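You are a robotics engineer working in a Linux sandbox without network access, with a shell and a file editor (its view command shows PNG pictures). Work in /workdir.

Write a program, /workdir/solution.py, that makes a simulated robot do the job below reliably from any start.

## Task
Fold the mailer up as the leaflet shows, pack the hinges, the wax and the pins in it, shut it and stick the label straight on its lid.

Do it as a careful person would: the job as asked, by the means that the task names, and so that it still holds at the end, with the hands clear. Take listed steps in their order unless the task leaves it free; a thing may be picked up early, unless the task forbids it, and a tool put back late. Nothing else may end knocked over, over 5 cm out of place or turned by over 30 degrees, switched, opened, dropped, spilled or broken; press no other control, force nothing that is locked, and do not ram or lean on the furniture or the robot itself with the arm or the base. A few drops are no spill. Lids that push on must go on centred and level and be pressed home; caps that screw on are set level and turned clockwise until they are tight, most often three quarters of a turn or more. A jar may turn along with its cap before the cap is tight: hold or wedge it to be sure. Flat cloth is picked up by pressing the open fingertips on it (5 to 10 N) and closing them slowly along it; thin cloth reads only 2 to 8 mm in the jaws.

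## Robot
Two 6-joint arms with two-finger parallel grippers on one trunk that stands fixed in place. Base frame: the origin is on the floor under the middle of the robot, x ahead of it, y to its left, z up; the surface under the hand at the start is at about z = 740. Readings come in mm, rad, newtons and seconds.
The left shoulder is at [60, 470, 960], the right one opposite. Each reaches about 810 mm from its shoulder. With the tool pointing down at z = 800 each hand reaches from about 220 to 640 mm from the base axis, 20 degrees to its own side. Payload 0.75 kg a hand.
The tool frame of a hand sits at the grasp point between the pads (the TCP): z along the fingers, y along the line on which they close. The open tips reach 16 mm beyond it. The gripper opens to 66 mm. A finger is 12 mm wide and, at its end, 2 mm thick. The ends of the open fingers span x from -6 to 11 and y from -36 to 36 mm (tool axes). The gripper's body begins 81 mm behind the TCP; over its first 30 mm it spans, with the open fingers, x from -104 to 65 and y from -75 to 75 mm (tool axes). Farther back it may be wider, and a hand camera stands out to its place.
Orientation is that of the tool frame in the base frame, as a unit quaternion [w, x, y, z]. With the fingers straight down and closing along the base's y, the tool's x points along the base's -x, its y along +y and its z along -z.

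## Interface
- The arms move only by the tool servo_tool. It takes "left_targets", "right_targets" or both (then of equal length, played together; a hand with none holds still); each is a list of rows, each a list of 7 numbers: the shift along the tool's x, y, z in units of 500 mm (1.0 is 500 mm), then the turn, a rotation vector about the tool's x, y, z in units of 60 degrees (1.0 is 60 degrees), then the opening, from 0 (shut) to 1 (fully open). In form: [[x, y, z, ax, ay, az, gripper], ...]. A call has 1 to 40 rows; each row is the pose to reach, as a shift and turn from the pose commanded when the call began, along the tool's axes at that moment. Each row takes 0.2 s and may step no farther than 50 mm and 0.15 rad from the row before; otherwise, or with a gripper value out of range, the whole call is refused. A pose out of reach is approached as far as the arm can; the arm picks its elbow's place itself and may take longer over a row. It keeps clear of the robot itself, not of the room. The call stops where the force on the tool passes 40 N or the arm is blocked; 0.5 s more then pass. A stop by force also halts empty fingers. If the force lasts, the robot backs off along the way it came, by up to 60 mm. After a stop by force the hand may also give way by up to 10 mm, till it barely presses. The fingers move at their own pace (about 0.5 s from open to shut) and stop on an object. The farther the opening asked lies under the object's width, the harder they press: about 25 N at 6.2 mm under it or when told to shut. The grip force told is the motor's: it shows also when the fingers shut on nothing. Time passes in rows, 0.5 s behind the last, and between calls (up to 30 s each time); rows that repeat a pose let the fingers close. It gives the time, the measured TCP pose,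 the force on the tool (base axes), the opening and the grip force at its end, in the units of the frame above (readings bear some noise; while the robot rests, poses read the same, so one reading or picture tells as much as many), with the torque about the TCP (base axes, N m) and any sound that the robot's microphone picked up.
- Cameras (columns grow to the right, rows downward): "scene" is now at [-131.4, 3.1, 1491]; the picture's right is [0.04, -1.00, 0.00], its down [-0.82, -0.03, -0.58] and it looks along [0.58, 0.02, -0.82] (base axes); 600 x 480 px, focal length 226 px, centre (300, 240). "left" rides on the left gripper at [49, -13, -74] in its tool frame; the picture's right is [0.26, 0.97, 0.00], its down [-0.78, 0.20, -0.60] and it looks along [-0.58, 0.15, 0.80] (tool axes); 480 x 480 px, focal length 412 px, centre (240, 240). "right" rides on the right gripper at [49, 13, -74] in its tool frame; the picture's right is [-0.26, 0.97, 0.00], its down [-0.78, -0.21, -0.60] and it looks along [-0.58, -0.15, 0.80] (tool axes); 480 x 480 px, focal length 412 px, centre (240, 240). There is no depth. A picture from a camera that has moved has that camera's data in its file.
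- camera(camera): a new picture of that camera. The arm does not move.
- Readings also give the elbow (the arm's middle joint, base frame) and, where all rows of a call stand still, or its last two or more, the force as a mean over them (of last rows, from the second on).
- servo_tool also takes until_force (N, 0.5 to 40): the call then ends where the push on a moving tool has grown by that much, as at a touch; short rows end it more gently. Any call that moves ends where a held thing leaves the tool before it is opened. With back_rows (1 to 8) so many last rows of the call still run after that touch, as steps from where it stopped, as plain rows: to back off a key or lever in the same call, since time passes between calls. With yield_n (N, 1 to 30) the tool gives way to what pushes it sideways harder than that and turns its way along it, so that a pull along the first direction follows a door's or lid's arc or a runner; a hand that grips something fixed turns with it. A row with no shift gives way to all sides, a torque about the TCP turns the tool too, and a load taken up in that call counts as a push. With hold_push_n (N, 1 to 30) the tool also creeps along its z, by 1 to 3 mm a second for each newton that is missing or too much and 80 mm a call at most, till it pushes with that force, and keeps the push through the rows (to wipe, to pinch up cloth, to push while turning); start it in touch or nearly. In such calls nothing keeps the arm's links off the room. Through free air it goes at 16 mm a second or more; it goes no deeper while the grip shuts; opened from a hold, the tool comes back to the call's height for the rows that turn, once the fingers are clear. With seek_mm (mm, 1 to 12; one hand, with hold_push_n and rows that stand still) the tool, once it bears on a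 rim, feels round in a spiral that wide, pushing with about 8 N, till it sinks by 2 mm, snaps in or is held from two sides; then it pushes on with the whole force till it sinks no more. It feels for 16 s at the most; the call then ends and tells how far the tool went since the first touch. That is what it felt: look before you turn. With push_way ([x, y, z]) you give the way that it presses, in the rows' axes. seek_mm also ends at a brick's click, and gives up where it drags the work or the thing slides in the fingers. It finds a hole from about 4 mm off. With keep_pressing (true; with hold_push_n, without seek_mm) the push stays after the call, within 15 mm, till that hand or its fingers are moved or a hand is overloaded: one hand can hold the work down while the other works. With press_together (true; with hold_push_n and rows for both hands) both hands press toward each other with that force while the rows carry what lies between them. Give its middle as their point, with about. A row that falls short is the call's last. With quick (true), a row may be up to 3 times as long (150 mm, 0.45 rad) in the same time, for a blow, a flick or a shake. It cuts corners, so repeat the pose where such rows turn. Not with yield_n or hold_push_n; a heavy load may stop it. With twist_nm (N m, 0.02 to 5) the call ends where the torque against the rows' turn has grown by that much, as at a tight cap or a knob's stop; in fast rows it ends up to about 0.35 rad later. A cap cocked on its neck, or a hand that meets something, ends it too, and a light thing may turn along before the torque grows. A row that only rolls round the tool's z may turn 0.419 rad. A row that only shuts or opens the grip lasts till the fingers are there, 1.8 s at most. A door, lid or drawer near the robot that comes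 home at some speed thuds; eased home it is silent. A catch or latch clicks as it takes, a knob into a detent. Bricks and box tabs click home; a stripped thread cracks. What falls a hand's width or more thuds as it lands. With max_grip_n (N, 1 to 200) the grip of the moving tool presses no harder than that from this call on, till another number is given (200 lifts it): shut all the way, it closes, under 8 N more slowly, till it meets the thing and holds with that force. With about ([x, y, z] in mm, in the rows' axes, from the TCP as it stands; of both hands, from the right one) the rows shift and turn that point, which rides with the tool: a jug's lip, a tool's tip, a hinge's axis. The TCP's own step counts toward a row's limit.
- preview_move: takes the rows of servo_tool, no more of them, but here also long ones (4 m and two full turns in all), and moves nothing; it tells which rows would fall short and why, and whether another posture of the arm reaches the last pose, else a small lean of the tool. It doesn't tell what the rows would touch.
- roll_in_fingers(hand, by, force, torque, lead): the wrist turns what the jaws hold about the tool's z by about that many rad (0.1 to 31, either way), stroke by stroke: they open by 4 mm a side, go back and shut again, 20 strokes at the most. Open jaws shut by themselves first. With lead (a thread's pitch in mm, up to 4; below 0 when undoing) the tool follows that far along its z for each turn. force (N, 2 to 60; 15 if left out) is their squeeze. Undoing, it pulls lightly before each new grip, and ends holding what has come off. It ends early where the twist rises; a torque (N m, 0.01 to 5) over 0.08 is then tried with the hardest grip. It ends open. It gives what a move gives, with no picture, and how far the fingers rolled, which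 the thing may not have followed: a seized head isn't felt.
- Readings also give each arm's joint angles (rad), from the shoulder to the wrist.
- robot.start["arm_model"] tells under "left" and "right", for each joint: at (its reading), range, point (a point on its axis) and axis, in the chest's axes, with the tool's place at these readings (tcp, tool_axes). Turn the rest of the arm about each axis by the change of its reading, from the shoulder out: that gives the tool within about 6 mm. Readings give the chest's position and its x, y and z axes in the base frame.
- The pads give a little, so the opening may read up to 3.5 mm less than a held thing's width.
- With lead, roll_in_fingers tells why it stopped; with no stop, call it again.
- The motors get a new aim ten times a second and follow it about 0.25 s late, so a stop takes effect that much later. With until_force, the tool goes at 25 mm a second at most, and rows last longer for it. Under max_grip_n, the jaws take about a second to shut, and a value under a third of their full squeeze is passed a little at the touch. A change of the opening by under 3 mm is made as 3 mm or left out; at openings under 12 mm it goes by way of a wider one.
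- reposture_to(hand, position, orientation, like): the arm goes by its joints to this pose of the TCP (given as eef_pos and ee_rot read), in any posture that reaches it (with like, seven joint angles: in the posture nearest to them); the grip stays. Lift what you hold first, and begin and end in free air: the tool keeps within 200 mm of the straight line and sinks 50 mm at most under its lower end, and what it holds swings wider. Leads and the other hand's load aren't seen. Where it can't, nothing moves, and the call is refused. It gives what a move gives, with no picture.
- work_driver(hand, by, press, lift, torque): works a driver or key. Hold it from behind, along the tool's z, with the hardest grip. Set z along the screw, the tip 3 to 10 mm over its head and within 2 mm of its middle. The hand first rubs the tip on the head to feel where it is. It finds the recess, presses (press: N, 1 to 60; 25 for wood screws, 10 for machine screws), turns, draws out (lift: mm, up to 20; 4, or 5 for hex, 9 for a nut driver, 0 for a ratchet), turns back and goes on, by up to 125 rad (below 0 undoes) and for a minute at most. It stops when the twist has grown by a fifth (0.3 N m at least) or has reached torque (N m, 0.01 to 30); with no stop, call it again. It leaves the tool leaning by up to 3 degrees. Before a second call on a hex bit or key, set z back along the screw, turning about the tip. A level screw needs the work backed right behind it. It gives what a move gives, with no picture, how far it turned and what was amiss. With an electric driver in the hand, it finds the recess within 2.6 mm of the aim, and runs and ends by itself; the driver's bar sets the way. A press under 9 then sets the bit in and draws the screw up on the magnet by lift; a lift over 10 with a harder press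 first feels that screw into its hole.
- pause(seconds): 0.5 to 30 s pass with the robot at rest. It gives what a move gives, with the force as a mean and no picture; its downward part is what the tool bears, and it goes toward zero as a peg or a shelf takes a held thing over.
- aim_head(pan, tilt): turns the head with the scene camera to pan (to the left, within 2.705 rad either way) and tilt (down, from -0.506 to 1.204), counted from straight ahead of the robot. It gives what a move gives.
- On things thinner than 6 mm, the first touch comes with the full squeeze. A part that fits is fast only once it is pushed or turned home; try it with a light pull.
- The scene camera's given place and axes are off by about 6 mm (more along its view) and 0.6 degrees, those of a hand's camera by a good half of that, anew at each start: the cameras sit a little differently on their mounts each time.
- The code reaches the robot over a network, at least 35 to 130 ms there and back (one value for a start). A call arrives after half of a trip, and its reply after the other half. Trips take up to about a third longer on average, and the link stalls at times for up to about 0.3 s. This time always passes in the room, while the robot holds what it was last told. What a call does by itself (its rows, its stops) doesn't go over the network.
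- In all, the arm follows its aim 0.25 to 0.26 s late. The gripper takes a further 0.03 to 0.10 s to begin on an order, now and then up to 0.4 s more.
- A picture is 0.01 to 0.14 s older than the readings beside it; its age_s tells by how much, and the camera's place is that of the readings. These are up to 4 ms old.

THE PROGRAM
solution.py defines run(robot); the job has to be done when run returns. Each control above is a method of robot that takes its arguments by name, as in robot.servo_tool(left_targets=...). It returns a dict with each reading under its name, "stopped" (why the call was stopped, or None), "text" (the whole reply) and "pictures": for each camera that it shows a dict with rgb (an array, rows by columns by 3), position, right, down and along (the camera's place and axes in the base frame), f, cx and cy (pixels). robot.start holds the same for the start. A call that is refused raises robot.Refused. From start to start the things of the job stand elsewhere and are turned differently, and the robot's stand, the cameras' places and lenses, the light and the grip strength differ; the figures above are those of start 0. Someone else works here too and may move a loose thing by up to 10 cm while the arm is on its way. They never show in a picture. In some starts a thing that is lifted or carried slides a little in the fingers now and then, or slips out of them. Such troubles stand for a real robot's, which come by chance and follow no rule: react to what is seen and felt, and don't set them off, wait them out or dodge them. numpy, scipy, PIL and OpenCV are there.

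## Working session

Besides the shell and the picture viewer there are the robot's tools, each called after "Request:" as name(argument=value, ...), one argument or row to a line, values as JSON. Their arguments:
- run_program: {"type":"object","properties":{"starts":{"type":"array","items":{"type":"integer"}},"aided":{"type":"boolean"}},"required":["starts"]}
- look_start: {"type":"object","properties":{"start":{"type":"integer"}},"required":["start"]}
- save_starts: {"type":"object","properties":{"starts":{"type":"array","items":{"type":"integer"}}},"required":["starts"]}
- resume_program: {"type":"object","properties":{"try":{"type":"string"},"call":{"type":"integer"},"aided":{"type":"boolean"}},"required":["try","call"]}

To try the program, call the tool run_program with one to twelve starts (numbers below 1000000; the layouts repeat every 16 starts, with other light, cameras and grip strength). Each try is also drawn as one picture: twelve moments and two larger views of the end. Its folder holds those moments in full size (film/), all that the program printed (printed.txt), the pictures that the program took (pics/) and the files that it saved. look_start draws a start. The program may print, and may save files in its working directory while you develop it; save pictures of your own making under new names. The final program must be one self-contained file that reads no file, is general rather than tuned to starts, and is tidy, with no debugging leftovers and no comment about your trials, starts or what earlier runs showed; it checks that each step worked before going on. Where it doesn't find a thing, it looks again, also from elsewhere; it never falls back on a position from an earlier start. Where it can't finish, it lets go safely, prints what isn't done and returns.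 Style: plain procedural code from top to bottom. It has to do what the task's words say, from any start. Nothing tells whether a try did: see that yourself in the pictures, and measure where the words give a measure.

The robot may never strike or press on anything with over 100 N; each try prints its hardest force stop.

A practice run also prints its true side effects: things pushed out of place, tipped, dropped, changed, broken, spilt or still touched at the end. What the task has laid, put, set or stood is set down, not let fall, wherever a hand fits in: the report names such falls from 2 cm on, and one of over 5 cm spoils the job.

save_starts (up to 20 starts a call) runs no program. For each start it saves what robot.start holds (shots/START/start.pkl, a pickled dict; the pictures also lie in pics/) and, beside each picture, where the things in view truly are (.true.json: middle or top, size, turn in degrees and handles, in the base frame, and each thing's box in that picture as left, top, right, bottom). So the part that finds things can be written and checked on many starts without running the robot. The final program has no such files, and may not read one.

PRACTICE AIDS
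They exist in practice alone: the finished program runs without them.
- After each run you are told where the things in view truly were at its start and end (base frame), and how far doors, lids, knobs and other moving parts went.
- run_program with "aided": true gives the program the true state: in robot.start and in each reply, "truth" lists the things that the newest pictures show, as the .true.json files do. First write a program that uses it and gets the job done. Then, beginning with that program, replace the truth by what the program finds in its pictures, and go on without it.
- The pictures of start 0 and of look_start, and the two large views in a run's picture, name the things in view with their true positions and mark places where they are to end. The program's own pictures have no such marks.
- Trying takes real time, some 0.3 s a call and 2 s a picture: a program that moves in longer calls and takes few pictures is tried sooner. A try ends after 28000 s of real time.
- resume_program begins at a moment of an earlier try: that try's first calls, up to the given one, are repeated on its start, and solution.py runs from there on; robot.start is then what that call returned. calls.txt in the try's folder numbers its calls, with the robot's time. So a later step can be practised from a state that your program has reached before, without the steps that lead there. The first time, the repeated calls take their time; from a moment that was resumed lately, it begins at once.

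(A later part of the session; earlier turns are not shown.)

```bash
cd /workdir; cat dev/p7_look.py dev/p8_fold.py dev/p99_run.py
```

```text
def viewpoints(h, targets, distances, lowest):
    """Reachable poses of a hand, clear of everything, from which its camera looks at one of the targets; with their joint angles."""
    draw, (offset, axes) = S['dice'].uniform, S['mount'][h]
    R = np.array([lean(draw(-180, 180), draw(48, 90), draw(-180, 180)) for _ in range(2500)])
    along = R @ axes[:, 2]
    p = np.array(targets)[S['dice'].integers(len(targets), size=len(R))] - along * draw(*distances, (len(R), 1)) - R @ offset
    body = p[:, None] + np.vstack([BODY, TIP]) @ R.swapaxes(1, 2)
    clear = cKDTree(rims(S['box'])[0]).query(body)[0].min(1) > 70
    good = clear & (along[:, 2] < -np.sin(np.radians(lowest))) & (strain(h, p[:, None], R[:, None]) < 0.75) & (body[..., 2].min(1) > TABLE + 95) & (p[:, 1] * SIDE[h] > -170)
    return p[good], R[good], ik(h, p[good], R[good])


def look_from(h, p, R):
    travel(h, at(p, R, np.zeros(3), 1))
    return look(h)


def look_down(h, target, distance):
    """A picture of a point from as nearly straight above as the hand can get."""
    offset, axes = S['mount'][h]
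    ways = [(frame(lean(azimuth, elevation, 0)[:, 2], rot_z(np.radians(spin))[:, 0]) @ axes.T, (90 - elevation) / 40)
            for spin in range(0, 360, 20) for azimuth, elevation in [(0, 90)] + [(a, e) for e in (78, 66, 54) for a in range(0, 360, 45)]]
    R = np.array([R for R, _ in ways])
    p = target - distance * R @ axes[:, 2] - R @ offset
    near = cKDTree(rims(S['box'])[0]).query(p[:, None] + np.vstack([BODY, TIP + [0, 35, 0], TIP - [0, 35, 0]]) @ R.swapaxes(1, 2))[0].min(1) < 40
    strains = strain(h, p[:, None], R[:, None]) + 9 * near
    k = np.argmin(np.where(strains < 0.95, np.maximum(strains, 0.5) + [price for _, price in ways] + 0.05 * np.abs(ik(h, p, R) - S['aim'][h]).max(1), 99 + strains))
    return look_from(h, p[k], R[k]) if strains[k] < 0.95 else look(h)


def find_in_scene(turns, within):
    """With both hands out of the way, finds the mailer roughly in the scene camera's picture and maps what stands round it."""
    for h in HANDS:
        park(h)
    view, box = look('scene'), S['box']
    _, box['x'], box['y'], box['yaw'] = spot_mailer(view, box['yaw'] + np.radians(np.arange(-turns, turns + 1, 4)), within)
    new_place()
    add_fit(fit_view(view, box, (4, 3, 2)), 30, 0.3)
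    map_things(view)
    return view


def add_fit(fit, count, share):
    """Corrects the mailer's place by a fitted view, if enough of the outline was found in it."""
    if fit is None or fit['good'] < count or fit['share'] < share:
        return False
    S['places'][-1]['fits'].append(fit)
    adjust(False)
    return True


def blank_views(h):
    return viewpoints(h, [spot('floor', u, v) for u in (-60, 0, 60) for v in (-20, 50, 120)], (230, 300), 48)


def calibrate(h, count=14):
    """Looks at the flat blank from many postures, and learns from that where the hand and its camera really are."""
    for _ in range(3):
        find_in_scene(180, 400)
        cal, (p, R, q) = dict(S['cal']), blank_views(h)
        if len(p) < count:
            break
        weighted, chosen, known = q * [2, 2, 2, 1.2, 1.5, 0.6], [int(np.argmin(R[:, 2] @ S['mount'][h][1][:, 2]))], 0
        while len(chosen) < count:
            chosen.append(int(np.linalg.norm(weighted[:, None] - weighted[chosen], axis=-1).min(1).argmax()))
        k = chosen[0]
        while chosen:
            k = min(chosen, key=lambda i: np.abs(q[i] - q[k]).max())
            chosen.remove(k)
            view = look_from(h, p[k], R[k])
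            box = S['box'] if known > 2 else dict(S['box'], **dict(zip(('x', 'y', 'yaw'), spot_mailer(view, S['box']['yaw'] + np.radians(np.arange(-12, 13, 3)))[1:])))
            fit = fit_view(view, box, (25, 15, 8, 4, 3, 3))
            if fit and fit['good'] > 55 and fit['share'] > 0.55:
                S['places'][-1]['fits'].append(fit)
                known += 1
                if known in (1, 2, 4, 7):
                    adjust(True)
        misfit, place = adjust(True), S['places'][-1]
        before = here()[0]
        find_in_scene(180, 400)
        if known > count / 2 and misfit < 1 and np.linalg.norm((here()[0] - before)[:2]) < 10 and abs(wrap(here()[0, 2] - before[2])) < 0.05:
            S['trained'].append(h)
            return
        place['fits'], S['cal'] = [], cal
    raise Failed('the %s hand cannot get a good look at the mailer' % h)


def expect(likely, *others):
    """Notes the angles that a step should leave some panels at, and what else may come of it."""
    S['box'].update(likely)
    S['outcomes'] = list(others)


def telling_views(h, p, R, q):
    """Pictures from two or three poses that together show most of the panels, above all of those that were worked on, as they should be and as they were."""
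    box, view, (offset, axes) = S['box'], lens(h), S['mount'][h]
    gains = np.array([np.r_[insight(camera, box), insight(camera, dict(box, **S['seen']))] for camera in (dict(view, eye=eye, axes=M) for eye, M in zip(p + R @ offset, R @ axes))])
    changed = np.array([box[panel] != S['seen'][panel] for panel in PANELS])
    wanted = np.r_[[panel not in locked(box) for panel in PANELS] + 4 * changed, 2 * changed]
    known, views, price = 0 * wanted, [], np.zeros(len(p))
    while len(views) < 3:
        worth = (3 / (known + 3) - 3 / (known + gains + 3)) @ wanted - price - 0.25 * np.abs(q - S['aim'][h]).max(1)
        if len(views) == 2 and worth.max() < 0.5:
            break
        k = worth.argmax()
        views.append(look_from(h, p[k], R[k]))
        known, price = known + gains[k], price + np.maximum(1 - np.linalg.norm(p + R @ offset - views[-1]['eye'], axis=1) / 200, 0)
    return views


def locate(h=None):
    """Finds the mailer's place and the angles of its panels by a hand's camera; where that fails, it searches more widely."""
    for search in range(4):
        if search:
            find_in_scene(40 if search < 2 else 180, 250)
        box, points = S['box'], rims(S['box'])[0]
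        middles = [(points[RIM_OWNER == panel].mean(0) + points.mean(0)) / 2 for panel in PANELS if box[panel] != S['seen'][panel]]
        choices = {hand: viewpoints(hand, [spot('floor', 0, 15), points.mean(0)] + middles, (290, 400), 50) for hand in S['trained']}
        if h is None or search or len(choices[h][0]) < 40:
            h = max(choices, key=lambda hand: len(choices[hand][0]))
        park(other(h))
        guesses = [dict(box, **angles) for angles in [{}] + S['outcomes'] + [S['seen']]]
        if len(choices[h][0]) and make_out(telling_views(h, *(values[:120] for values in choices[h])), guesses):
            S['seen'], S['outcomes'] = {panel: S['box'][panel] for panel in PANELS}, []
            return
    raise Failed('the mailer cannot be seen well enough')
def with_push(point, push):
    return (*point[:3], np.asarray(push, float), point[4])


def with_grip(point, width):
    return (*point[:2], width / 66, *point[3:])


def shifted(point, shift):
    return (point[0] + shift, *point[1:])


def backed(point, distance):
    return shifted(point, -distance * point[1][:, 2])


def press_on(h, point, force=12):
    travel(h, shifted(point, 60 * UP), shifted(point, 10 * UP))
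    settle(h)
    move(h, point, with_push(point, -force * UP), step=5)


def lift_off(*hands, height=90):
    """Takes the push off where the hands have got to, and lifts them."""
    poses = {h: true_fk(h, joints(h)) for h in hands}
    together({h: [at(p + lift * UP, R, np.zeros(3)) for lift in (4, height)] for h, (p, R) in poses.items()}, 20)


def plan_slide(path, failures):
    """The hold that takes the mailer farthest along the path, and each hand's way points. Holds that have failed count for less."""
    best, turned = (0,), np.abs(wrap(path[:, 2] - path[0, 2])) > 0.15
    for number, (kind, hands, strains) in enumerate(slide_holds(path)):
        jumps = np.max([np.abs(np.diff(ik(h, p, R), axis=0, prepend=ik(h, p[:1], R[:1]))).max(1) for h, (p, R, *_) in hands.items()], 0)
        n = np.argmax(np.r_[(strains > 0.99) | (jumps > 2) | (turned & (kind == 'fingers')), True])
        ways = {h: [(p[k], R[k], *rest) for k in range(n)] for h, (p, R, *rest) in hands.items()}
        best = max(best, ((n - 1) * 0.3 ** (failures.count(number) + (kind == 'fingers') / 2), -strains[:n].max(initial=0), number, kind, ways), key=lambda option: option[:2])
    if best[0] <= 0:
        raise Failed('no hand can slide the mailer on')
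    return best[2:]


def drag(ways):
    """Fingertips press on the card and pull it along."""
    for h in HANDS:
        press_on(h, ways[h][0]) if h in ways else park(h)
    pulls = {h: [with_push(b, 5.5 * (b[0] - a[0]) / max(np.linalg.norm(b[0] - a[0]), 8) - 12 * UP) for a, b in zip(way, way[1:])] for h, way in ways.items()}
    count = len(next(iter(pulls.values())))
    for k in range(0, count - 1, 4):
        together({h: pull[k:min(k + 4, count - 1)] for h, pull in pulls.items()})
    follow({h: pull[-1:] for h, pull in pulls.items()}, 5)


def carry_along(h, points):
    """The jaws take a standing panel by its edge and draw the mailer along."""
    park(other(h))
    travel(h, with_grip(backed(points[0], 45), 44), with_grip(points[0], 44))
    settle(h)
    jaws(h, 0, 15)
    move(h, *points[1:], step=12)
    settle(h)
    jaws(h, 44)
    move(h, with_grip(backed(points[-1], 40), 44))


def slide(path, failures):
    """Slides the mailer along the path, as far as one hold will take it. Tells whether that was all the way."""
    path = np.vstack([here(), path[min(len(path) - 1, 1):]])
    number, kind, ways = plan_slide(path, failures)
    (h, points), bumped = next(iter(ways.items())), False
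    try:
        carry_along(h, points) if kind == 'jaws' else drag(ways)
    except Bumped:
        bumped = True
    p, R = true_fk(h, joints(h))
    reached = np.argmin([np.linalg.norm(p - p1) + 100 * np.linalg.norm(logm(R.T @ R1)) for p1, R1, *_ in points]) if bumped else len(points) - 1
    S['box'].update(zip(('x', 'y', 'yaw'), path[reached]))
    back_out() if bumped else lift_off(*ways)
    locate()
    if gap(here()[0], path[len(points) - 1]) > 0.6 * gap(path[0], path[len(points) - 1]):
        failures.append(number)
    return len(points) == len(path)


def bring(jobs, later=(), also=()):
    """Sees to it that the mailer lies where one of the jobs can be done, and those in also. Gives that job's number."""
    there, failures = True, []
    for slides in range(16):
        strains = [job_strain(job, here())[0] for job in jobs]
        if max([min(strains)] + [job_strain(job, here())[0] for job in also if slides < 8]) < (0.93 if there else 0.6):
            return int(np.argmin(strains))
        for h in HANDS:
            park(h)
        map_things(look('scene'))
        path = route(jobs, later, also)
        if len(path) < 3 and min(strains) < 0.93:
            return int(np.argmin(strains))
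        there = slide(path, failures)
    raise Failed('the mailer could not be brought to a place for the next step')


def work(what, left, action, tries=4, needed=True):
    """Goes at a step, with a new look after each go, till nothing of it is left."""
    for _ in range(tries):
        parts = left()
        if not parts:
            return
        try:
            action(parts)
        except (Bumped, S['robot'].Refused):
            back_out()
        locate()
    if needed and left():
        raise Failed(what)


def under(angle, *panels):
    return [panel for panel in panels if S['box'][panel] < angle]


def lying(*flaps):
    """Those of the flaps whose free edge lies too low for a fingertip to get under it."""
    heights = rims(S['box'])[0][:, 2] - TABLE
    return [flap for flap in flaps if heights[RIM_OWNER == flap].max() < 9.5]


def pinch_up(flaps):
    """Pinches a flat flap's edge against the card, and tips the hand so that the edge lifts and stays a little raised."""
    flap = flaps[bring([[pinch_ways(flap)] for flap in flaps], {'tuck': [back_job()], 'front': [front_job()]}.get(flaps[0], [ear_job('back ear' + end) for end in '-+']))]
    h, way = choose([pinch_ways(flap)])
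    (p, R0, _, _, tip), _, (_, R1, _, _, _) = room(way)
    out, spin, span = crease(flap)[1], logm(R0.T @ R1) / 38, max(PANELS[flap][3] + 7.5, 58)
    foot = p + R0 @ tip + (0, 2, -2, 3.5, -3.5)[S['pinched'].count(flap) % 5] * out
    S['pinched'].append(flap)

    def tipped(point, degrees, width, grip, force):
        """The inner fingertip at a point; with a negative width, the outer one."""
        return at(point, R0 @ expm(spin * degrees), tip * [1, width / 66, 1], grip / 66, -force * UP)

    def feel(point, degrees, width):
        move(h, *[tipped(point + lift * UP, degrees, width, 66, force) for lift, force in ((4, 0), (0, 0), (0, 6))], step=6)
        height = where(h, tip * [1, width / 66, 1])[2]
        move(h, tipped(point + 4 * UP, degrees, width, 66, 0))
        return height

    park(other(h))
    travel(h, tipped(foot + 72 * out + 5 * UP, -7, -66, 66, 0))
    settle(h)
    table, foot[2] = feel(foot + 72 * out - 3 * UP, -7, -66), feel(foot, 8, 66)
    level = np.clip(2.4 - np.degrees((foot[2] - table) / 66), -3, 3)
    move(h, tipped(foot + 5 * UP, level, 66, 66, 0), step=6)
    settle(h)
    move(h, tipped(foot, level, 66, 66, 0), tipped(foot, level, 66, 66, 6), step=4)
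    jaws(h, span, 25)
    foot[:2], S['aim'][h] = where(h, tip * [1, span / 66, 1])[:2], joints(h)
    move(h, *[tipped(foot, level, span, span, force) for force in (6, 20)])
    S['trim'][h] = (S['aim'][h] - joints(h)) * [0, 0, 0, 1, 0, 0]
    w = jaws(h, span - 8, 10) + 1.5
    move(h, *[tipped(foot, level + a, w, w - 8, 20) for a in (1, 2, 3, 4, 6, 9, 13, 17)], tipped(foot, 23, w - 1, w - 8, 20), tipped(foot, 38, w - 2, w - 8, 16))
    held = S['reply'][h + '_gripper_force'] > 2.5
    wait(6 if held else 0.5)
    move(h, tipped(foot, 24, w - 1, w - 8, 14), *[tipped(foot, 24, min(w + 7, 66), min(w + 7, 66), force) for force in (12, 6)])
    S['trim'][h] = np.zeros(6)
    lift_off(h, height=60)
    expect({flap: 18.0 if held else 1.0})


def lift_flaps(*flaps):
    work('a flap would not lift off the table', lambda: lying(*flaps), pinch_up, 3 + 2 * len(flaps))


def follow(ways, most):
    """Takes hands through their way points against springy loads: what a hand falls short, it makes up by pushing, up to a force."""
    extra, stages = {h: np.zeros(3) for h in ways}, list(zip(*ways.values()))
    for k, goals in enumerate(stages):
        for _ in range(5 if k == len(stages) - 1 else 2):
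            together({h: [with_push(goal, goal[3] + extra[h])] for h, goal in zip(ways, goals)})
            worst = 0
            for h, (p, R, _, _, tip) in zip(ways, goals):
                short, J = p + R @ tip - where(h, tip), jacobian(h, S['aim'][h], tip)[:3]
                short[2] *= short[2] > 0 or where(h, tip)[2] > TABLE + 10
                short -= np.clip(short, -1.2, 1.2)
                push = extra[h] + 800 * np.linalg.solve(J / STIFFNESS @ J.T, short)
                extra[h], worst = push * most / max(np.linalg.norm(push), most), max(worst, np.linalg.norm(short))
            if worst < (1.5 if k == len(stages) - 1 else 4):
                break


def stroke(h, points, most=5):
    follow({h: points}, most)


def take_up(job):
    """The other hand holds the mailer down, and the working hand goes to the beginning of its way."""
    h, way, holder = choose(job)
    points, holder = room(way), room(holder)
    park(h)
    press_on(other(h), holder[0], 15)
    travel(h, shifted(points[0], 15 * UP), points[0])
    settle(h)
    return h, points, holder


def draw_back(h, *points):
    move(h, *[with_push(point, (0, 0, 0)) for point in points], step=15)
    park(h)
    lift_off(other(h))


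def fold_back(_):
    """Folds the back wall well past upright, since card springs back; the holding hand meanwhile bends the lid out of the way."""
    lift_flaps('tuck')
    bring([back_job()], [[pinch_ways('front')], front_job()])
    raised = S['box']['back'] > 17
    h, points, holder = take_up([[way[12 * raised:] for way in back_ways()], back_job()[1]])
    expect({'back': 86.0, 'lid': -35.0, 'back ear-': -20.0, 'back ear+': -20.0}, {'back': 45.0, 'lid': 3.0, 'back ear-': 0.0, 'back ear+': 0.0})
    if not raised:
        stroke(h, points[1:9])
        wait(6)
        move(h, *points[9:13], step=18)
    move(h, *points[-8:-6], step=12)
    stroke(h, points[-6:], 10)
    move(other(h), with_push(holder[1], -12 * UP), step=8)
    wait(8)
    draw_back(h, points[-4], points[-7], points[-8])


def fold_front(_):
    lift_flaps('front')
    bring([front_job()])
    h, points, _ = take_up(front_job())
    expect({'front': 88.0}, {'front': 55.0})
    stroke(h, points[1:], 10)
    wait(8)
    draw_back(h, points[7], points[6], shifted(points[6], 25 * crease('front')[1]))


def fold_ear(ears):
    ready = [ear for ear in ears if ear.startswith('back') or 'back ear' + ear[-1] not in ears]
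    ear = ready[bring([ear_job(ear) for ear in ready], [ear_job(ear) for ear in ears if ear not in ready] + [roll_job('-'), roll_job('+')])]
    h, points, _ = take_up(ear_job(ear))
    expect({ear: 87.0, ear.split()[0]: S['box'][ear.split()[0]] - 3}, {ear: 45.0})
    stroke(h, points[1:], 4)
    wait(8)
    draw_back(h, points[6], points[5], points[3])


def square_up(_):
    """Draws the ears of one end together, which sets the front and back walls upright."""
    bring([[square_ways()]])
    h, way = choose([square_ways()])
    park(other(h))
    press_on(h, room(way)[0], 10)
    jaws(h, 36, 10)
    lift_off(h)
    expect({'front': 85.0, 'back': 85.0})


def unrolled():
    return [end for end in '-+' if S['box']['outer' + end] < 78 or S['box']['top' + end] + S['box']['inner' + end] < 155]


def roll_side(ends):
    """One hand rolls the side over and pins it by its ridge; the other squeezes the inner wall upright; then the ridge is pressed till the tabs click."""
    lift_flaps(*['inner' + end for end in ends])
    if len(under(15, 'outer-', 'outer+')) == 2:
        bring([roll_job(end) for end in ends], also=[[square_ways()]])
        work('the walls lean out', lambda: under(84, 'front', 'back'), square_up, 1, needed=False)
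    ends = [end for end in ends if S['box']['outer' + end] > 15] or ends
    end = ends[bring([roll_job(end) for end in ends], [wing_job('-'), wing_job('+')] * (len(unrolled()) == 1))]
    h, points, helper = take_up(roll_job(end))
    g, (pin, ridge), clicks = other(h), points[-2:], S['clicks']
    move(h, *points[1:8], step=12)
    settle(h)
    sprung = {'outer' + end: 50.0, 'top' + end: 58.0, 'inner' + end: 35.0}
    home = {panel + end: 90.0 for panel in ('outer', 'top', 'inner', 'front ear', 'back ear')}
    expect(sprung, dict(sprung, **{'top' + end: 30.0, 'inner' + end: 90.0}), home)
    stroke(h, points[8:-2])
    move(h, pin, step=9)
    if np.linalg.norm((where(h, pin[4]) - pin[0] - pin[1] @ pin[4]) / [18, 18, 10]) > 1:
        raise Bumped('the finger is not on the ridge')
    lift_off(g, height=15)
    move(g, *helper[1:4], max_grip_n=15)
    settle(g)
    move(g, *helper[4:6], step=9)
    for pin in (pin, ridge, ridge):
        lock_side(h, pin, ridge, helper)
        if S['clicks'] > clicks:
            expect(dict(home, front=88.0, back=88.0), sprung)
            break
    jaws(g, 50)
    lift_off(g, height=60)
    lift_off(h, height=40)
    park(g)


def lock_side(h, pin, ridge, helper):
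    """The helping hand takes the side over from the pinning one and squeezes it; the pinning one comes back to press."""
    g, clicks, over = other(h), S['clicks'], with_push(shifted(ridge, 14 * UP), 0 * UP)
    move(h, pin, step=9)
    move(g, helper[6], step=9, max_grip_n=15)
    move(h, *[with_push(backed(shifted(pin, 14 * UP), distance), 0 * UP) for distance in (0, 60)], step=12)
    move(g, helper[7], step=9)
    move(g, with_grip(helper[8], 12), step=5, max_grip_n=30)
    move(g, with_grip(helper[9], max(jaws(g, 0, 30) - 2, 6)), step=9, max_grip_n=6)
    move(h, backed(over, 60), over, step=15)
    settle(h)
    move(h, with_push(ridge, 0 * UP), step=3)
    for force in range(8, 27, 2):
        move(h, with_push(ridge, ridge[3] * [0.25, 0.25, 0] - force * UP), step=5)
        if S['clicks'] >= clicks + 2 or S['reply'][h + '_force'][2] > 31:
            break


def turn_flap(h, points):
    """Takes a flap of the lid in the jaws, turns it through the way points and holds it there for a while."""
    travel(h, with_push(with_grip(backed(points[0], 50), 48), 0 * UP), with_push(with_grip(points[0], 48), 0 * UP))
    settle(h)
    jaws(h, 0, 20)
    stroke(h, points[1:])
    wait(3)


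def fold_wing(wings):
    wing = wings[bring([wing_job(wing[-1]) for wing in wings], [pack_job(), tuck_job(), shut_job(), label_job()])]
    h, way, holder = choose(wing_job(wing[-1]))
    points = room(way)
    park(h)
    press_on(other(h), room(holder)[0])
    turn_flap(h, points[:7])
    move(h, points[5], points[4], step=12)
    jaws(h, 24)
    move(h, with_grip(backed(points[4], 55), 24), with_grip(points[7], 24), points[7], points[8], step=15)
    settle(h)
    stroke(h, points[9:])
    wait(5)
    move(h, *points[12:8:-1], step=6)
    draw_back(h, points[8], points[7])
    expect({wing: 90.0, 'lid': S['box']['lid'] - 1}, {wing: 60.0})


def fold_tuck(_):
    """The last step at which the mailer can still be moved, so its place has to suit those that follow."""
    bring([tuck_job()], also=[shut_job(), label_job()] if S['box']['lid'] < -10 else [])
    h, way = choose(tuck_job())
    points = room(way)
    park(other(h))
    turn_flap(h, points[:7])
    stroke(h, points[7:])
    move(h, with_push(points[-1], 0 * UP))
    jaws(h, 30)
    move(h, with_push(with_grip(backed(points[-1], 55), 30), 0 * UP))
    expect({'lid': 3.0, 'tuck': 58.0})


def tuck_in(_):
    """One hand holds the lid half shut while the other bends the flap under it; then the lid is rocked down with the flap behind the front wall."""
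    h, way, cradle = choose(shut_job(S['box']['lid'], S['box']['tuck']))
    g, points, cradle = other(h), room(way), room(cradle)
    park(h)
    travel(g, backed(cradle[0], 110))
    travel(h, points[0])
    settle(h)
    expect({'lid': 86.0, 'tuck': 88.0}, {'lid': 51.0, 'tuck': 54.0}, {'lid': 28.0, 'tuck': 58.0})
    stroke(h, points[1:5])
    move(g, backed(cradle[0], 12), step=12)
    settle(g)
    move(g, cradle[0], step=4)
    move(h, points[5], step=6)
    follow({h: points[6:9], g: cradle[:1] * 3}, 14)
    follow({h: [with_push(point, S['push'][h]) for point in points[9:]], g: [with_push(point, S['push'][g]) for point in cradle[1:4]]}, 10)
    together({h: [with_push(backed(points[-1], 40), 0 * UP)], g: [with_push(cradle[3], S['push'][g] * UP)]})
    stroke(g, [with_push(point, S['push'][g] * 10 / max(np.linalg.norm(S['push'][g]), 10)) for point in cradle[4:]], 8)
    move(g, backed(cradle[-1], 30))
    park(g)


def press_lid():
    h, way = choose([lid_press_ways()])
    points = room(way)
    park(other(h))
    travel(h, points[0])
    settle(h)
    stroke(h, points[1:], 12)
    lift_off(h)
    expect({'lid': 90.0, 'tuck': 88.0})


def run(robot):
    begin(robot)
    S['box'] = dict(S['seen'], x=420.0, y=100.0, yaw=0.0)
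    try:
        calibrate('left')
        clear_table()
        if len(blank_views('right')[0]) < 100:
            locate()
            bring([middle_job()], [[pinch_ways('tuck')], back_job()])
        calibrate('right')
        find_label()
        locate()
        work('the back wall does not stand', lambda: under(70, 'back'), fold_back)
        work('the back wall leans out', lambda: under(81, 'back'), fold_back, 1, needed=False)
        work('the front wall does not stand', lambda: under(70, 'front'), fold_front)
        work('the front wall leans out', lambda: under(84, 'front'), fold_front, 2, needed=False)
        lift_flaps('inner-', 'inner+')
        work('an ear does not stay in', lambda: under(65, 'back ear-', 'front ear-', 'back ear+', 'front ear+'), fold_ear, 10)
        work('a side wall does not lock', unrolled, roll_side, 7)
        S['fast'] = ['front', 'back', 'outer-', 'outer+']
        S['box'].update({panel: 90.0 for panel in S['fast']})
        work('a wing of the lid does not stay in', lambda: under(79, 'wing-', 'wing+'), fold_wing, 6)
        for name in SLOTS:
            pack(name)
        locate()
        work('the tuck flap does not stay bent', lambda: under(48, 'tuck'), fold_tuck)
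        work('the lid does not stay shut', lambda: under(78, 'lid'), tuck_in)
        press_lid()
        locate()
        stick_label()
        print('Done: the mailer is folded, packed, shut and labelled.')
    except (Failed, Bumped, robot.Refused) as reason:
        print('Not done, from this step on:', reason)
    back_out()
```

```bash
cd /workdir; cat dev/p91_label.py dev/dbg.py dev/t1.py dev/sim.py
```

```text
LABEL = np.array([(-45, -35, 0), (45, -35, 0), (45, 35, 0), (-45, 35, 0)], float)
LABEL_SPOT = np.array([20, 1.75, 56.5])


def snap(view, image, corners, spread, reaches):
    """Shifts and turns the corners of a convex thing till its outline lies where the image falls off. Also gives the share of the outline found."""
    middle, x = corners.mean(0), np.zeros(6)

    def moved(x):
        return middle + (corners - middle) @ expm(x[3:] * np.radians(spread[3:])).T + x[:3] * spread[:3]

    for reach in reaches:
        ends = cv2.convexHull(project(view, moved(x)).astype(np.float32), returnPoints=False).ravel()
        a, b, t = np.repeat(ends, 16), np.repeat(np.roll(ends, -1), 16), np.tile(np.linspace(0.08, 0.92, 16), len(ends))[:, None]

        def outline(x):
            pixels = project(view, moved(x))
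            return pixels[a] + t * (pixels[b] - pixels[a]), pixels[b] - pixels[a]

        points, along = outline(x)
        n, steps = along[:, ::-1] * [1, -1] / np.linalg.norm(along, axis=1, keepdims=True), np.arange(-reach - 1.5, reach + 1.6, 0.5)
        line = sample(image, points[:, None] + n[:, None] * steps[:, None])
        drop = np.nan_to_num(line[:, :-6] - line[:, 6:])
        target, found = points + n * steps[3 + drop.argmax(1)][:, None], drop.max(1) > 0.15
        fit = least_squares(lambda x: np.r_[((outline(x)[0] - target) * n).sum(1)[found], x], x, loss='cauchy', f_scale=max(reach / 5, 0.7), max_nfev=20)
        x = fit.x
    return moved(x), (np.abs(fit.fun[:-6]) < 1.5).sum() / len(a)


def whiteness(view, radius=9):
    """How light the darkest colour is, with print closed over."""
    return cv2.morphologyEx(np.log(view['rgb'].min(2)), cv2.MORPH_CLOSE, disk(radius))


def peel_way(azimuth, roll, corner, first, last):
    """The jaws take a free corner of the label and turn it back over the feeder's edge, since it only peels at a wide angle."""
    stages = [(a, a, 7 + a / 50) for a in np.linspace(first, last, 7)] + [(last, 116, 15), (last, 116, 24), (70, 105, 60), (55, 95, 100)]
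    way = [at([corner, -11 - radius * np.cos(np.radians(a)), 72 + radius * np.sin(np.radians(a))], lean(azimuth, 0, roll, -tilt), grip=0) for tilt, a, radius in stages]
    return [backed(way[0], 35)] + way


def lay_way(azimuth, roll, corner):
    """The label in the jaws slopes down to its far edge, and lies flat once the fingertips are near the lid."""
    return [at(LABEL_SPOT + [corner, -18, lift], lean(azimuth, 0, roll, -22), grip=0) for lift in (52, 8)]


def label_grips():
    """The ways in which the right hand can peel the label off the feeder, with their prices."""
    grips, bulk, S['bulk'] = {}, S['bulk'], 0 * S['bulk']
    for azimuth in range(-150, -29, 15):
        for roll in ROLLS:
            for corner in (-35, 35):
                for first, last in ((28, 110), (42, 110), (28, 97), (42, 97)):
                    way, grip = peel_way(azimuth, roll, corner, first, last), (azimuth, roll, corner)
                    worst = strain_at('right', way, S['label'][None])[0]
                    if worst < 0.95 and (azimuth + 90) * corner > -1200:
                        grips[grip] = min(grips.get(grip, (9,)), (max(worst, 0.5) + (110 - last) / 25 + first / 200 + abs(azimuth + 90) / 300, first, last))
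    S['bulk'] = bulk
    best = min(grips.values(), default=(0,))[0]
    return {grip: price for grip, price in grips.items() if price[0] < best + 0.45}


def rub_ways():
    """The shut fingertips on the label: first on its middle, then at its corners."""
    poses = [(azimuth, elevation, roll) for azimuth in (90, 110, 70, 130, 50) for elevation in (62, 74) for roll in ROLLS]
    return [sum(hold_ways([(*LABEL_SPOT[:2] + place, azimuth, elevation, [roll]) for place in [(0, 12), *LABEL[:, :2]]], 0, 56), []) for azimuth, elevation, roll in poses]


def lid_holds():
    return hold_ways([(-62, -15, azimuth, elevation, ROLLS) for azimuth in (-90, -115, -140) for elevation in (58, 70)], 0, 56)


def label_job():
    return [[lay_way(*grip) for grip in S['label_grips']], rub_ways(), 'right']


def white_patch(view, height, near, within):
    """The place and the turn (give or take a half turn) of the label-sized white patch that lies at a height near a point."""
    white = from_above(view, whiteness(view, 1 if view['name'] == 'scene' else 9), height)
    white = np.where(np.hypot(MAP_X - near[0], MAP_Y - near[1]) < within, white, 0)
    count, blobs, stats, middles = cv2.connectedComponentsWithStats(cv2.morphologyEx((white > white.max() - 0.25).astype(np.uint8), cv2.MORPH_OPEN, disk(1)))
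    for k in sorted(range(1, count), key=lambda k: abs(stats[k, 4] * CELL ** 2 - 6300)):
        (x, y), (a, b), angle = cv2.minAreaRect(np.c_[MAP_X[blobs == k], MAP_Y[blobs == k]].astype(np.float32))
        if 65 < max(a, b) < 115 and 45 < min(a, b) < 90:
            return np.array([x, y, np.radians(angle + 90 * (a < b))])


def find_label():
    """Where the label lies on its feeder; the dark feeder tells which edge is the free one."""
    for h in HANDS:
        park(h)
    rough = white_patch(look('scene'), 75, (420, -260), 230)
    for target in ([] if rough is None else [rough[:2]] * 2) + [(x, y) for y in (-230, -330) for x in (420, 320, 520)]:
        view = look_down('right', np.r_[target, TABLE + 75], 230)
        place = white_patch(view, 75, target, 130)
        if place is not None:
            sides = [np.nanmean(sample(view['light'], project(view, np.array([(u, v, 75) for u in (-30, 0, 30)]) @ rot_z(place[2]).T + [*place[:2], TABLE]))) for v in (-50, 50)]
            corners = LABEL @ rot_z(place[2] + np.pi * (sides[0] < sides[1])).T + [*place[:2], TABLE + 75]
            corners, share = snap(view, whiteness(view), corners, np.array([20, 20, 3, 0.5, 0.5, 15]), (14, 7, 3))
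            along = corners[1] + corners[2] - corners[0] - corners[3]
            if share > 0.5:
                S['label'] = np.r_[corners.mean(0)[:2], np.arctan2(along[1], along[0])]
                S['label_grips'] = label_grips()
                return
    raise Failed('the label cannot be found on its feeder')


def peel_label(grip):
    """Peels the label off, and tells whether the dark feeder shows where it was."""
    h, (_, first, last), feeder = 'right', S['label_grips'][grip], dict(zip(('x', 'y', 'yaw'), S['label']))
    points = room(peel_way(*grip, first, last), feeder)
    travel(h, with_grip(points[0], 40))
    settle(h)
    move(h, with_grip(points[1], 40), step=6)
    settle(h)
    jaws(h, 0)
    move(h, *points[2:], step=5)
    view = look(h)
    bed = project(view, np.array([spot('floor', u, v, 73.5, feeder) for u in range(-30, 31, 10) for v in (5, 15, 25)]))
    return np.mean(sample(whiteness(view), bed, 0) > np.log(view['level'])) < 0.5


def refit(view):
    """Corrects the mailer's place from one close view."""
    new_place()
    add_fit(fit_view(view, S['box'], (8, 4, 3)), 30, 0.3)


def label_on_lid(lift=0.0):
    M, origin = placed('floor')
    return origin + (LABEL + LABEL_SPOT + lift * UP) @ M.T


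def label_error(corners):
    """How far a flat label's middle is from its spot on the lid, and by what angle it is askew."""
    M, origin = placed('floor')
    along = M.T @ (corners[1] + corners[2] - corners[0] - corners[3])
    return (corners.mean(0) - origin - M @ LABEL_SPOT) * [1, 1, 0], np.degrees(np.arctan2(along[1], along[0]))


def lay_label(grip):
    """The right hand lays the label on the lid and steers it straight under the left hand's camera; the left fingertips then tack it."""
    h, g, (azimuth, roll, corner) = 'right', 'left', grip
    above, down = room(lay_way(*grip))
    travel(h, shifted(above, 30 * UP), above)
    settle(h)
    look_down(g, room([at(LABEL_SPOT + [0, 20, 5], DOWN, np.zeros(3))])[0][0], 240)
    held = (LABEL - [corner, -18, 0]) @ lean(azimuth, 0, roll) + TIP
    for k in range(9):
        view, (p, R) = look(g), true_fk(h, joints(h))
        refit(view)
        corners, share = snap(view, whiteness(view), p + held @ R.T, np.array([6, 6, 3, 8, 8, 10]), (30, 16, 8, 4, 3))
        corners = corners if share > 0.4 else p + held @ R.T
        held, tip = (corners - p) @ R, where(h)
        flat = tip + (corners - tip) @ expm(np.cross(unit(np.cross(corners[1] - corners[0], corners[3] - corners[0])), UP)).T
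        off, skew = label_error(flat)
        if k > 1 and np.linalg.norm(off) < 4 and abs(skew) < 0.7:
            break
        straight, middle, (p, R) = turn(UP, -skew), flat.mean(0), aimed(h)
        goal = middle - off + straight @ (tip - middle)
        goal[2] = (down[0] + down[1] @ TIP)[2]
        move(h, *[at(goal + lift * UP, straight @ R) for lift in ((30, 0) if k == 0 else (0,))], step=4)
        settle(h)
        if k == 0:
            held = (label_on_lid(4) - aimed(h)[0]) @ aimed(h)[1]
    press_on(g, room(min(rub_ways(), key=lambda way: strain_at(g, way, here())[0]))[0], 10)
    jaws(h, 8)
    p, R = aimed(h)
    move(h, at(p - 45 * R[:, 2], R, np.zeros(3)), step=5)
    lift_off(g)
    park(h)


def press_label():
    """Presses the label on with the fingertips, spot by spot from the middle outward; strokes would drag the light box along."""
    h, way, holder = choose([rub_ways(), lid_holds()])
    (M, origin), (_, R, _, _, tip) = placed('floor'), room(way)[0]

    def over(u, v, lift=0, force=0):
        return at(origin + M @ (LABEL_SPOT + [u, v, lift]), R, tip, 0, -force * UP)

    press_on(other(h), room(holder)[0])
    travel(h, over(0, 0, 10))
    settle(h)
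    for u in sorted(np.linspace(-39, 39, 9), key=abs):
        move(h, over(u, -31, 9), step=15)
        settle(h)
        dabs = [over(u, v, lift, force) for v in np.linspace(-33, 29, 9) for lift, force in ((8, 0), (0, 4), (0, 7), (0, 7), (8, 0))]
        move(h, *dabs[:-1], step=12)
        move(h, over(u, 31, 10))
    lift_off(h)
    lift_off(other(h))
    park(other(h))


def label_seen():
    """How far the label on the lid is off its spot and askew, or None if it isn't there."""
    view = look_down('left', label_on_lid().mean(0), 260)
    refit(view)
    corners, share = snap(view, whiteness(view), label_on_lid(-1), np.array([15, 15, 1.5, 1, 1, 10]), (30, 16, 8, 4, 3))
    return label_error(corners) if share > 0.5 else None


def stick_label():
    for _ in range(4):
        try:
            find_label()
            bring([label_job()])
            grip = min(S['label_grips'], key=lambda grip: S['label_grips'][grip][0] + max(strain_at('right', lay_way(*grip), here())[0], 0.5) ** 3)
            if peel_label(grip):
                lay_label(grip)
        except (Bumped, S['robot'].Refused):
            back_out()
        park('right')
        if label_seen() is not None:
            press_label()
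            return
    raise Failed('the label could not be laid on the lid')


import pickle, time, traceback
np.set_printoptions(precision=1, suppress=True, linewidth=250)
NAMES = {'front wall': 'front', 'back wall': 'back', 'lid': 'lid', 'tuck flap': 'tuck'}
for a_, b_ in (('left ', '-'), ('right ', '+')):
    NAMES.update({a_ + k: v + b_ for k, v in {'front ear': 'front ear', 'back ear': 'back ear', 'outer wall': 'outer', 'wall top': 'top', 'inner wall': 'inner', 'lid wing': 'wing'}.items()})
D = dict(depth=0, t0=time.time(), peek=True, sync=True, nv=0)
def log(*a):
    with open('log.txt', 'a') as f: print('%4d' % getattr(S.get('robot'), 'n', 0), ' ' * D['depth'], *a, file=f)
def note(reply):
    S.setdefault('T', {}).update({t['name']: t for t in reply.get('truth', [])})
    if reply.get('truth'):
        S['fresh'] = {t['name'] for t in reply['truth']}; S.setdefault('age', {}).update({t['name']: getattr(S.get('robot'), 'n', 0) for t in reply['truth']})
def true_box():
    T = S.get('T', {}); box = dict(S['box'], **{k: T['mailer ' + n]['now'] for n, k in NAMES.items() if 'mailer ' + n in T})
    m, age = T.get('mailer'), S.get('age', {})
    if m and min(age.get('mailer %s wall top' % k, 0) for k in ('left', 'right')) > age.get('mailer', 0) and box['outer-'] > 80 and box['outer+'] > 80:
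        a, b = (np.array(T['mailer %s wall top' % k]['centre'][:2]) for k in ('left', 'right'))
        m = dict(centre=(a + b) / 2, yaw=np.degrees(np.arctan2(*(b - a)[::-1])), tilt=0)
    if m: box.update(x=m['centre'][0], y=m['centre'][1], yaw=np.radians(m['yaw']), tilt=m['tilt'])
    return box
def fresh(k, within=6):
    return any(v == k and S['robot'].n - S.get('age', {}).get('mailer ' + n, -99) <= within for n, v in NAMES.items())
def sync():
    if D['sync']: S['box'].update({k: v for k, v in true_box().items() if k in PANELS and fresh(k)})
def truth(cam='scene'):
    S['robot'].camera(camera=cam)
SHORT = lambda k: k.replace('front ', 'f').replace('back ', 'b').replace('outer', 'o').replace('inner', 'i').replace('top', 't').replace('wing', 'w').replace('ear', 'e')
def state(b=None):
    t = b is None; b = b or true_box()
    return '(%.0f %.0f %.0f%s) ' % (b['x'], b['y'], np.degrees(wrap(b['yaw'])), ' t%d' % b['tilt'] if b.get('tilt') else '') + ' '.join('%s%s%.0f' % (SHORT(k), ':' if not t or fresh(k) else '?', b[k]) for k in PANELS if abs(b[k]) > 3.5 and not (k[-1] in '+-' and k[:4] != 'wing' and b['outer' + k[-1]] > 85 and b['inner' + k[-1]] > 84 and k[:5] != 'inner'))
def brief(h, tag='', pt=TIP):
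    p, R = aimed(h); M = rot_z(S['box']['yaw'])
    log(tag, h[0], 'e', np.round(M.T @ (where(h, pt) - p - R @ pt)).astype(int), 'F', np.round(M.T @ np.array(S['reply'][h + '_force'])).astype(int), 'g', round(S['reply'][h + '_gripper_width']), round(S['reply'][h + '_gripper_force']), state())
class Counted:
    def __init__(self, robot, n): self.robot, self.n, self.start, self.Refused = robot, n, robot.start, robot.Refused
    def __getattr__(self, name):
        def call(**k):
            try: r = getattr(self.robot, name)(**k)
            except self.Refused as e: log('REFUSED', e); raise
            self.n += 1
            note(r)
            if name == 'camera': D['raw'] = r['pictures'][k['camera']]['rgb']
            snd = [x for x in r['text'].split('\n') if 'sound' in x or 'click' in x or 'heard' in x or 'short by' in x]
            if snd or r.get('stopped'): log('!', r.get('stopped'), str(snd)[:160])
            return r
        return call
def mark(name):
    pickle.dump((S['robot'].n, {k: v for k, v in S.items() if k not in ('robot', 'reply', 'heights', 'bulk', 'table', 'free')}, {k: S[k].astype(np.int16) for k in ('heights', 'bulk', 'table', 'free') if k in S}), __import__('gzip').open('mark_%d.pkl' % S['robot'].n, 'wb'))
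def restore(robot, run, n):
    import glob, gzip
    folder = glob.glob('/workdir/runs/%s*' % run)[0]
    k = max(k for k in (int(f.split('_')[-1][:-4]) for f in glob.glob(folder + '/mark_*.pkl')) if k <= n)
    _, s, m = pickle.load(gzip.open(folder + '/mark_%d.pkl' % k, 'rb'))
    S.update(s, robot=Counted(robot, n), reply=getattr(robot, 'start', None)); S.update({k: v.astype(np.float32 if k in ('heights', 'bulk') else np.uint8) for k, v in m.items()})
    S.setdefault('fast', []); S.setdefault('bent', {h: np.zeros(6) for h in HANDS})
    if k < n:
        S['box'].update(pickle.load(open(folder + '/views_%04d.pkl' % n, 'rb'))['got'])
        for h in HANDS if S['reply'] else (): take_stock(h)
def shot(h, name, box=None):
    v = look(h); im = np.ascontiguousarray(np.asarray(v['raw'], np.uint8)[..., ::-1])
    for k, sh in SHAPES.items():
        R, p = placed(k, box); P = np.c_[sh, np.zeros(len(sh))] @ R.T + p
        for a, b in zip(P, np.roll(P, -1, 0)):
            L = np.linspace(a, b, 12); L = L[(L - v['eye']) @ v['axes'][:, 2] > 15]
            if len(L) > 1: cv2.polylines(im, [np.round(project(v, L).clip(-3000, 3000) * 16).astype(np.int32)], False, (0, 0, 255), 1, cv2.LINE_AA, 4)
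    for g in HANDS:
        for s in (-1, 1): cv2.circle(im, tuple(np.round(project(v, where(g, TIP + [0, s * S['reply'][g + '_gripper_width'] / 2, 0])).clip(-3000, 3000)).astype(int).tolist()), 3, (255, 255, 0), 1)
    cv2.putText(im, name, (5, 20), 0, 0.6, (255, 0, 0), 2); cv2.imwrite('shot_%04d.png' % S['robot'].n, im)
    return v
def lab():
    L = S['T'].get('label'); b = true_box()
    return L and ('label' + '?' * ('label' not in S['fresh']), rot_z(-b['yaw']) @ (np.array(L['centre']) - [b['x'], b['y'], TABLE]), round(wrap(L['yaw'] - np.degrees(b['yaw']), 360)), L['tilt'])
def hook(name, before=None, after=None, nest=True):
    f = globals()[name]
    def g(*a, **k):
        if before: before(*a, **k)
        D['depth'] += nest
        try: r = f(*a, **k)
        except (Failed, Bumped) as e: log('X', name, e); raise
        finally: D['depth'] -= nest
        if after: after(r, *a, **k)
        return r
    globals()[name] = g
def _step(name):
    def before(*a, **k): mark(name); log(name.upper(), *[x for x in a if isinstance(x, (str, list))], 't=%d' % (time.time() - D['t0']))
    hook(name, before)
for n_ in 'calibrate clear_table pinch_up fold_back fold_front fold_ear square_up roll_side pack fold_wing fold_tuck tuck_in press_lid stick_label press_label back_out'.split(): _step(n_)
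def _look(view, name): view['raw'] = D.get('raw')
hook('look', after=_look)
def _premeasure(views, guesses): D['prior'] = dict(S['box']); D['guesses'] = [dict(g) for g in guesses]
def _measured(ok, views, guesses):
    b, box = true_box(), S['box']; D['nv'] += 1
    keep = [dict({k: v[k] for k in ('name', 'f', 'centre', 'given', 'joints', 'eye', 'axes')}, jpg=cv2.imencode('.jpg', np.asarray(v['raw'], np.uint8), [cv2.IMWRITE_JPEG_QUALITY, 95])[1]) for v in views]
    pickle.dump(dict(views=keep, prior=D['prior'], guesses=D['guesses'], fast=S['fast'], true=b, fresh=[k for k in PANELS if fresh(k)], cal=S['cal'], mount=S['mount'], items=S['items'], got=dict(box)), open('views_%04d.pkl' % S['robot'].n, 'wb'))
    off = ' '.join('%s%+.0f' % (SHORT(k), box[k] - b[k]) for k in PANELS if fresh(k) and k not in locked(box) and abs(box[k] - b[k]) > 5)
    log('seen' if ok else 'UNSEEN', views[0]['name'][0], np.array([box['x'] - b['x'], box['y'] - b['y'], np.degrees(wrap(box['yaw'] - b['yaw']))]), len(views), state() if S.get('T') else state(box), off and '| ' + off)
hook('make_out', _premeasure, _measured)
hook('route', after=lambda r, *a: log('route', len(r), r[-1] * [1, 1, 57.3]))
def _plan(r, path, f):
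    n = len(next(iter(r[2].values()))); log('slide', r[1], r[0], *[h[0] for h in r[2]], '%d/%d' % (n, len(path)), path[n - 1] * [1, 1, 57.3])
hook('plan_slide', after=_plan)
hook('drag', after=lambda r, ways: log('  end', *[x for h in ways for x in (np.round(where(h, ways[h][0][4]) - aimed(h)[0] - aimed(h)[1] @ ways[h][0][4]), np.round(S['push'][h]), np.round(S['reply'][h + '_force']))]))
hook('choose', after=lambda r, job: log('by', r[0], '%.2f' % job_strain(job, here())[0]))
hook('adjust', after=lambda r, learn: D.update(misfit=r) if learn else None)
hook('calibrate', after=lambda r, h: log('cal %.2f' % D['misfit'], [sum(f['name'] == h for f in p['fits']) for p in S['places']], np.degrees(S['cal'][h][:6]), S['cal'][h][6:9], S['cal'][h][12:15]), nest=False)
def _item(r, name):
    t = S['T'].get(name); log('item', name, r[0][:2], r[1][2], t and (r[0][:2] - t['centre'][:2], round(wrap(np.degrees(r[0][2]) - t['yaw'], 180)), t['foot_top_z'], t['tilt']), in_box_frame(item_corners(*r)).mean(0)[:2] if in_mailer(r) else '')
hook('find_item', after=_item)
hook('item_in', after=lambda r, view, name: r[1] > 2.5 and log('item?', name, round(r[1], 1)))
hook('shift_item', lambda name, item, grasp, target: log('shift', name, '%.2f %.2f' % (ease(grasp), ease(target)), target[0]))
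hook('jaws', after=lambda r, h, w, *a: w == 0 and log('grip', h[0], r, S['reply'][h + '_gripper_force']))
def _stroke(r, h, points, *a):
    if D['peek'] and S.get('T'): truth()
    brief(h, 'stroke %.0fN' % np.linalg.norm(S['push'][h]), points[-1][4])
hook('stroke', after=_stroke)
def _label(r):
    L = S['T'].get('label'); log('label', S['label'] * [1, 1, 57.3], L and (S['label'][:2] - L['centre'][:2], round(wrap(np.degrees(S['label'][2]) - L['yaw'], 360), 1)), len(S['label_grips']))
hook('find_label', after=_label)
hook('peel_label', lambda grip: log('peel', grip, S['label_grips'][grip]))
hook('label_error', after=lambda r, c: log('label off', rot_z(-S['box']['yaw']) @ r[0], round(r[1], 1), lab()))
hook('snap', after=lambda r, *a: r[1] < 0.6 and log('snap share', r[1]))
_run, _begin = run, begin
def begin(robot):
    _begin(robot); note(robot.start)
def run(robot):
    try: _run(Counted(robot, 0))
    except Exception: log('CRASH', traceback.format_exc()[-900:]); print('crash')
    log('END t=%d' % (time.time() - D['t0']), state() if S.get('T') else '', lab() if S.get('T') else '')
def go_on(robot, options):
    """options: (try, call, keyword of the line of run to begin with)"""
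    import glob
    for name, n, word in options:
        line = open(glob.glob('/workdir/runs/%s*' % name)[0] + '/calls.txt').read().split('\n')[n - 1].split()
        if abs(float(line[1]) - robot.start['t']) < 0.3: break
    else: raise Exception('no such moment %s' % robot.start['t'])
    restore(robot, name, n); note(robot.start); log('RESUME', name, n)
    src = open('/workdir/dev/p99_run.py').read(); body = src[src.index('    try:'):].split('\n')
    k = next(i for i, l in enumerate(body) if word in l)
    try: exec('if 1:\n' + '\n'.join(body[:1] + body[k:]), dict(globals(), robot=robot))
    except Exception: log(traceback.format_exc()); raise
    log('END t=%d' % (time.time() - D['t0']), state() if S.get('T') else '', lab() if S.get('T') else '')
_work = work
def work(what, left, action, tries=4, needed=True):
    return _work(what, left, action, min(tries, len(left()) + D.get('spare', 9)), needed)
WATCH = {'roll_side': 'helper', 'fold_wing': 'scene', 'fold_tuck': 'scene', 'tuck_in': 'scene', 'press_lid': 'scene'}
def _watching(name):
    f = globals()[name]
    def g(*a):
        D['watch'] = name; D['hand'] = None
        try: return f(*a)
        finally: D['watch'] = None
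    globals()[name] = g
for n_ in WATCH: _watching(n_)
def _quiet(name):
    f = globals()[name]
    def g(*a, **k):
        w, D['watch'] = D.get('watch'), None
        try: return f(*a, **k)
        finally: D['watch'] = w
    globals()[name] = g
for n_ in 'bring locate lift_flaps take_up lift_off travel press_on draw_back back_out settle'.split(): _quiet(n_)
hook('choose', after=lambda r, job: D.update(hand=r[0]), nest=False)
def _watch(tag):
    if not (D.get('watch') and D.get('hand') and S.get('T')): return
    h = D['hand']; before = true_box()
    truth(other(h) if WATCH[D['watch']] == 'helper' else 'scene')
    b = true_box(); M, o = placed('floor'); out = []
    for g in (h, other(h)):
        if where(g)[2] < TABLE + 260: out += [g[0], np.round(M.T @ (where(g) - o)).astype(int), np.round(M.T @ (where(g) - aimed(g)[0] - aimed(g)[1] @ TIP)).astype(int), 'F', np.round(M.T @ np.array(S['reply'][g + '_force'])).astype(int), 'g%.0f/%.0f' % (S['reply'][g + '_gripper_width'], S['reply'][g + '_gripper_force'])]
    keys = [k for k in PANELS if (k[:3] in ('out', 'top', 'inn') and 3 < b['outer' + k[-1]]) == (D['watch'] == 'roll_side') and (k[:3] in ('out', 'top', 'inn')) == (D['watch'] == 'roll_side') and 'ear' not in k and k not in ('front', 'back') and fresh(k, 0)]
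    log('w', tag, *out, '|', np.round(M.T @ [b['x'] - S['box']['x'], b['y'] - S['box']['y'], 0])[:2].astype(int), round(np.degrees(wrap(b['yaw'] - S['box']['yaw']))), *['%s%.0f' % (SHORT(k), b[k]) for k in keys])
hook('together', after=lambda r, *a: D.get('watch') != 'roll_side' and _watch('t'), nest=False)
hook('move', after=lambda r, *a, **k: _watch('m'), nest=False)
hook('jaws', after=lambda r, *a: _watch('j'), nest=False)
def note_pinch(level, card, table, w): log('pinch level %.1f card %.1f table %.1f w %.1f g %.1f' % (level, card - TABLE, table - TABLE, w, S['reply'][D.get('by') + '_gripper_force']), np.round(S['reply'][D.get('by') + '_force']))
hook('choose', after=lambda r, job: D.update(by=r[0]), nest=False)
def _pj(r, h, w, *a):
    if D.get('in_pinch') and a == (10,): log('pinch w %.1f g %.1f' % (r, S['reply'][h + '_gripper_force']), np.round(S['reply'][h + '_force']), 'z %.1f' % (where(h)[2] - TABLE))
hook('jaws', after=_pj, nest=False)
hook('pinch_up', lambda *a: D.update(in_pinch=True), lambda *a: D.update(in_pinch=False), nest=False)
D['spare'] = 2
_pack = pack
def pack(name):
    try: _pack(name)
    except Failed: pass
import sys, time, pickle, json, glob
src = ''.join(open(f).read() for f in sorted(glob.glob('/workdir/dev/p[0-9]*_*.py'), key=lambda f: f.split('/')[-1].replace('_', '0 ') ))
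off = open('/workdir/dev/off.py').read().replace("exec(open('/workdir/solution.py').read())", '')
exec(src); exec(off)
np.set_printoptions(precision=0, suppress=True)
real_map, real_look = map_things, look
for n in map(int, sys.argv[1:] or range(16)):
    t0 = time.time(); map_things, look = real_map, real_look
    fake_heights(n); T = S['T']; H = S['heights']
    S['heights'] = H * ((H > 40) | (MAP_Y > 470)); S['bulk'] = np.maximum(S['heights'], cv2.dilate(S['heights'] * (S['heights'] > 40), disk(5)))
    out = []; S['trained'] = ['left']
    def nop(*a, **k): return True
    for f in 'park look map_things locate move travel settle wait press_on lift_off stroke follow together find_item peel_label lay_label back_out'.split(): globals()[f] = nop
    S['reply'] = dict(S['reply'], left_gripper_force=9, right_gripper_force=9)
    def jaws(*a): S['clicks'] += 2; return 0
    def where(h, point=TIP): return S['last'][h][0] + S['last'][h][1] @ point
    def move(h, *points, **k): S.setdefault('last', {})[h] = points[-1]; return True
    def aimed(h): return S['last'][h][:2]
    if 'rc' not in globals(): rc, rp = choose, plan_slide
    def choose(job):
        r = rc(job); out.append('%s%s%.0f' % (sys._getframe(1 + (sys._getframe(1).f_code.co_name == 'take_up')).f_code.co_name.replace('fold_', '')[:3], r[0][0].upper(), 10 * job_strain(job, here())[0])); return r
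    def plan_slide(path, f):
        r = rp(path, f); n = len(next(iter(r[2].values()))); out.append('%s%s(%.0f,%.0f,%.0f)' % (r[1][0], '>' if n == len(path) else '~', *(path[n - 1] * [1, 1, 57.3]))); return r
    try:
        nv = len(blank_views('right')[0]); out.append('v%d/%d' % (len(blank_views('left')[0]), nv))
        if nv < 100: bring([middle_job()], [[pinch_ways('tuck')], back_job()]); out.append('v%d' % len(blank_views('right')[0]))
        S['trained'].append('right'); S['label'] = np.r_[T['label']['centre'][:2], np.radians(T['label']['yaw'])]; S['label_grips'] = label_grips()
        fold_back(0); S['box'].update({'tuck': 20., 'back ear-': -18., 'back ear+': -18.}); fold_front(0); lift_flaps('inner-', 'inner+')
        work('ear', lambda: under(65, 'back ear-', 'front ear-', 'back ear+', 'front ear+'), fold_ear, 10)
        work('roll', unrolled, roll_side, 7)
        work('wing', lambda: under(79, 'wing-', 'wing+'), fold_wing, 6)
        bring([pack_job()], [tuck_job(), shut_job(), label_job()]); out.append('pack')
        fold_tuck(0); tuck_in(0); press_lid(); out.append('lab%.0f' % (10 * job_strain(label_job(), here())[0])); choose([rub_ways(), lid_holds()])
    except Failed as e: out.append('FAILED %s' % e)
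    print(n, '%.0fs' % (time.time() - t0), sum('(' in o for o in out), ' '.join(out), flush=True)
```

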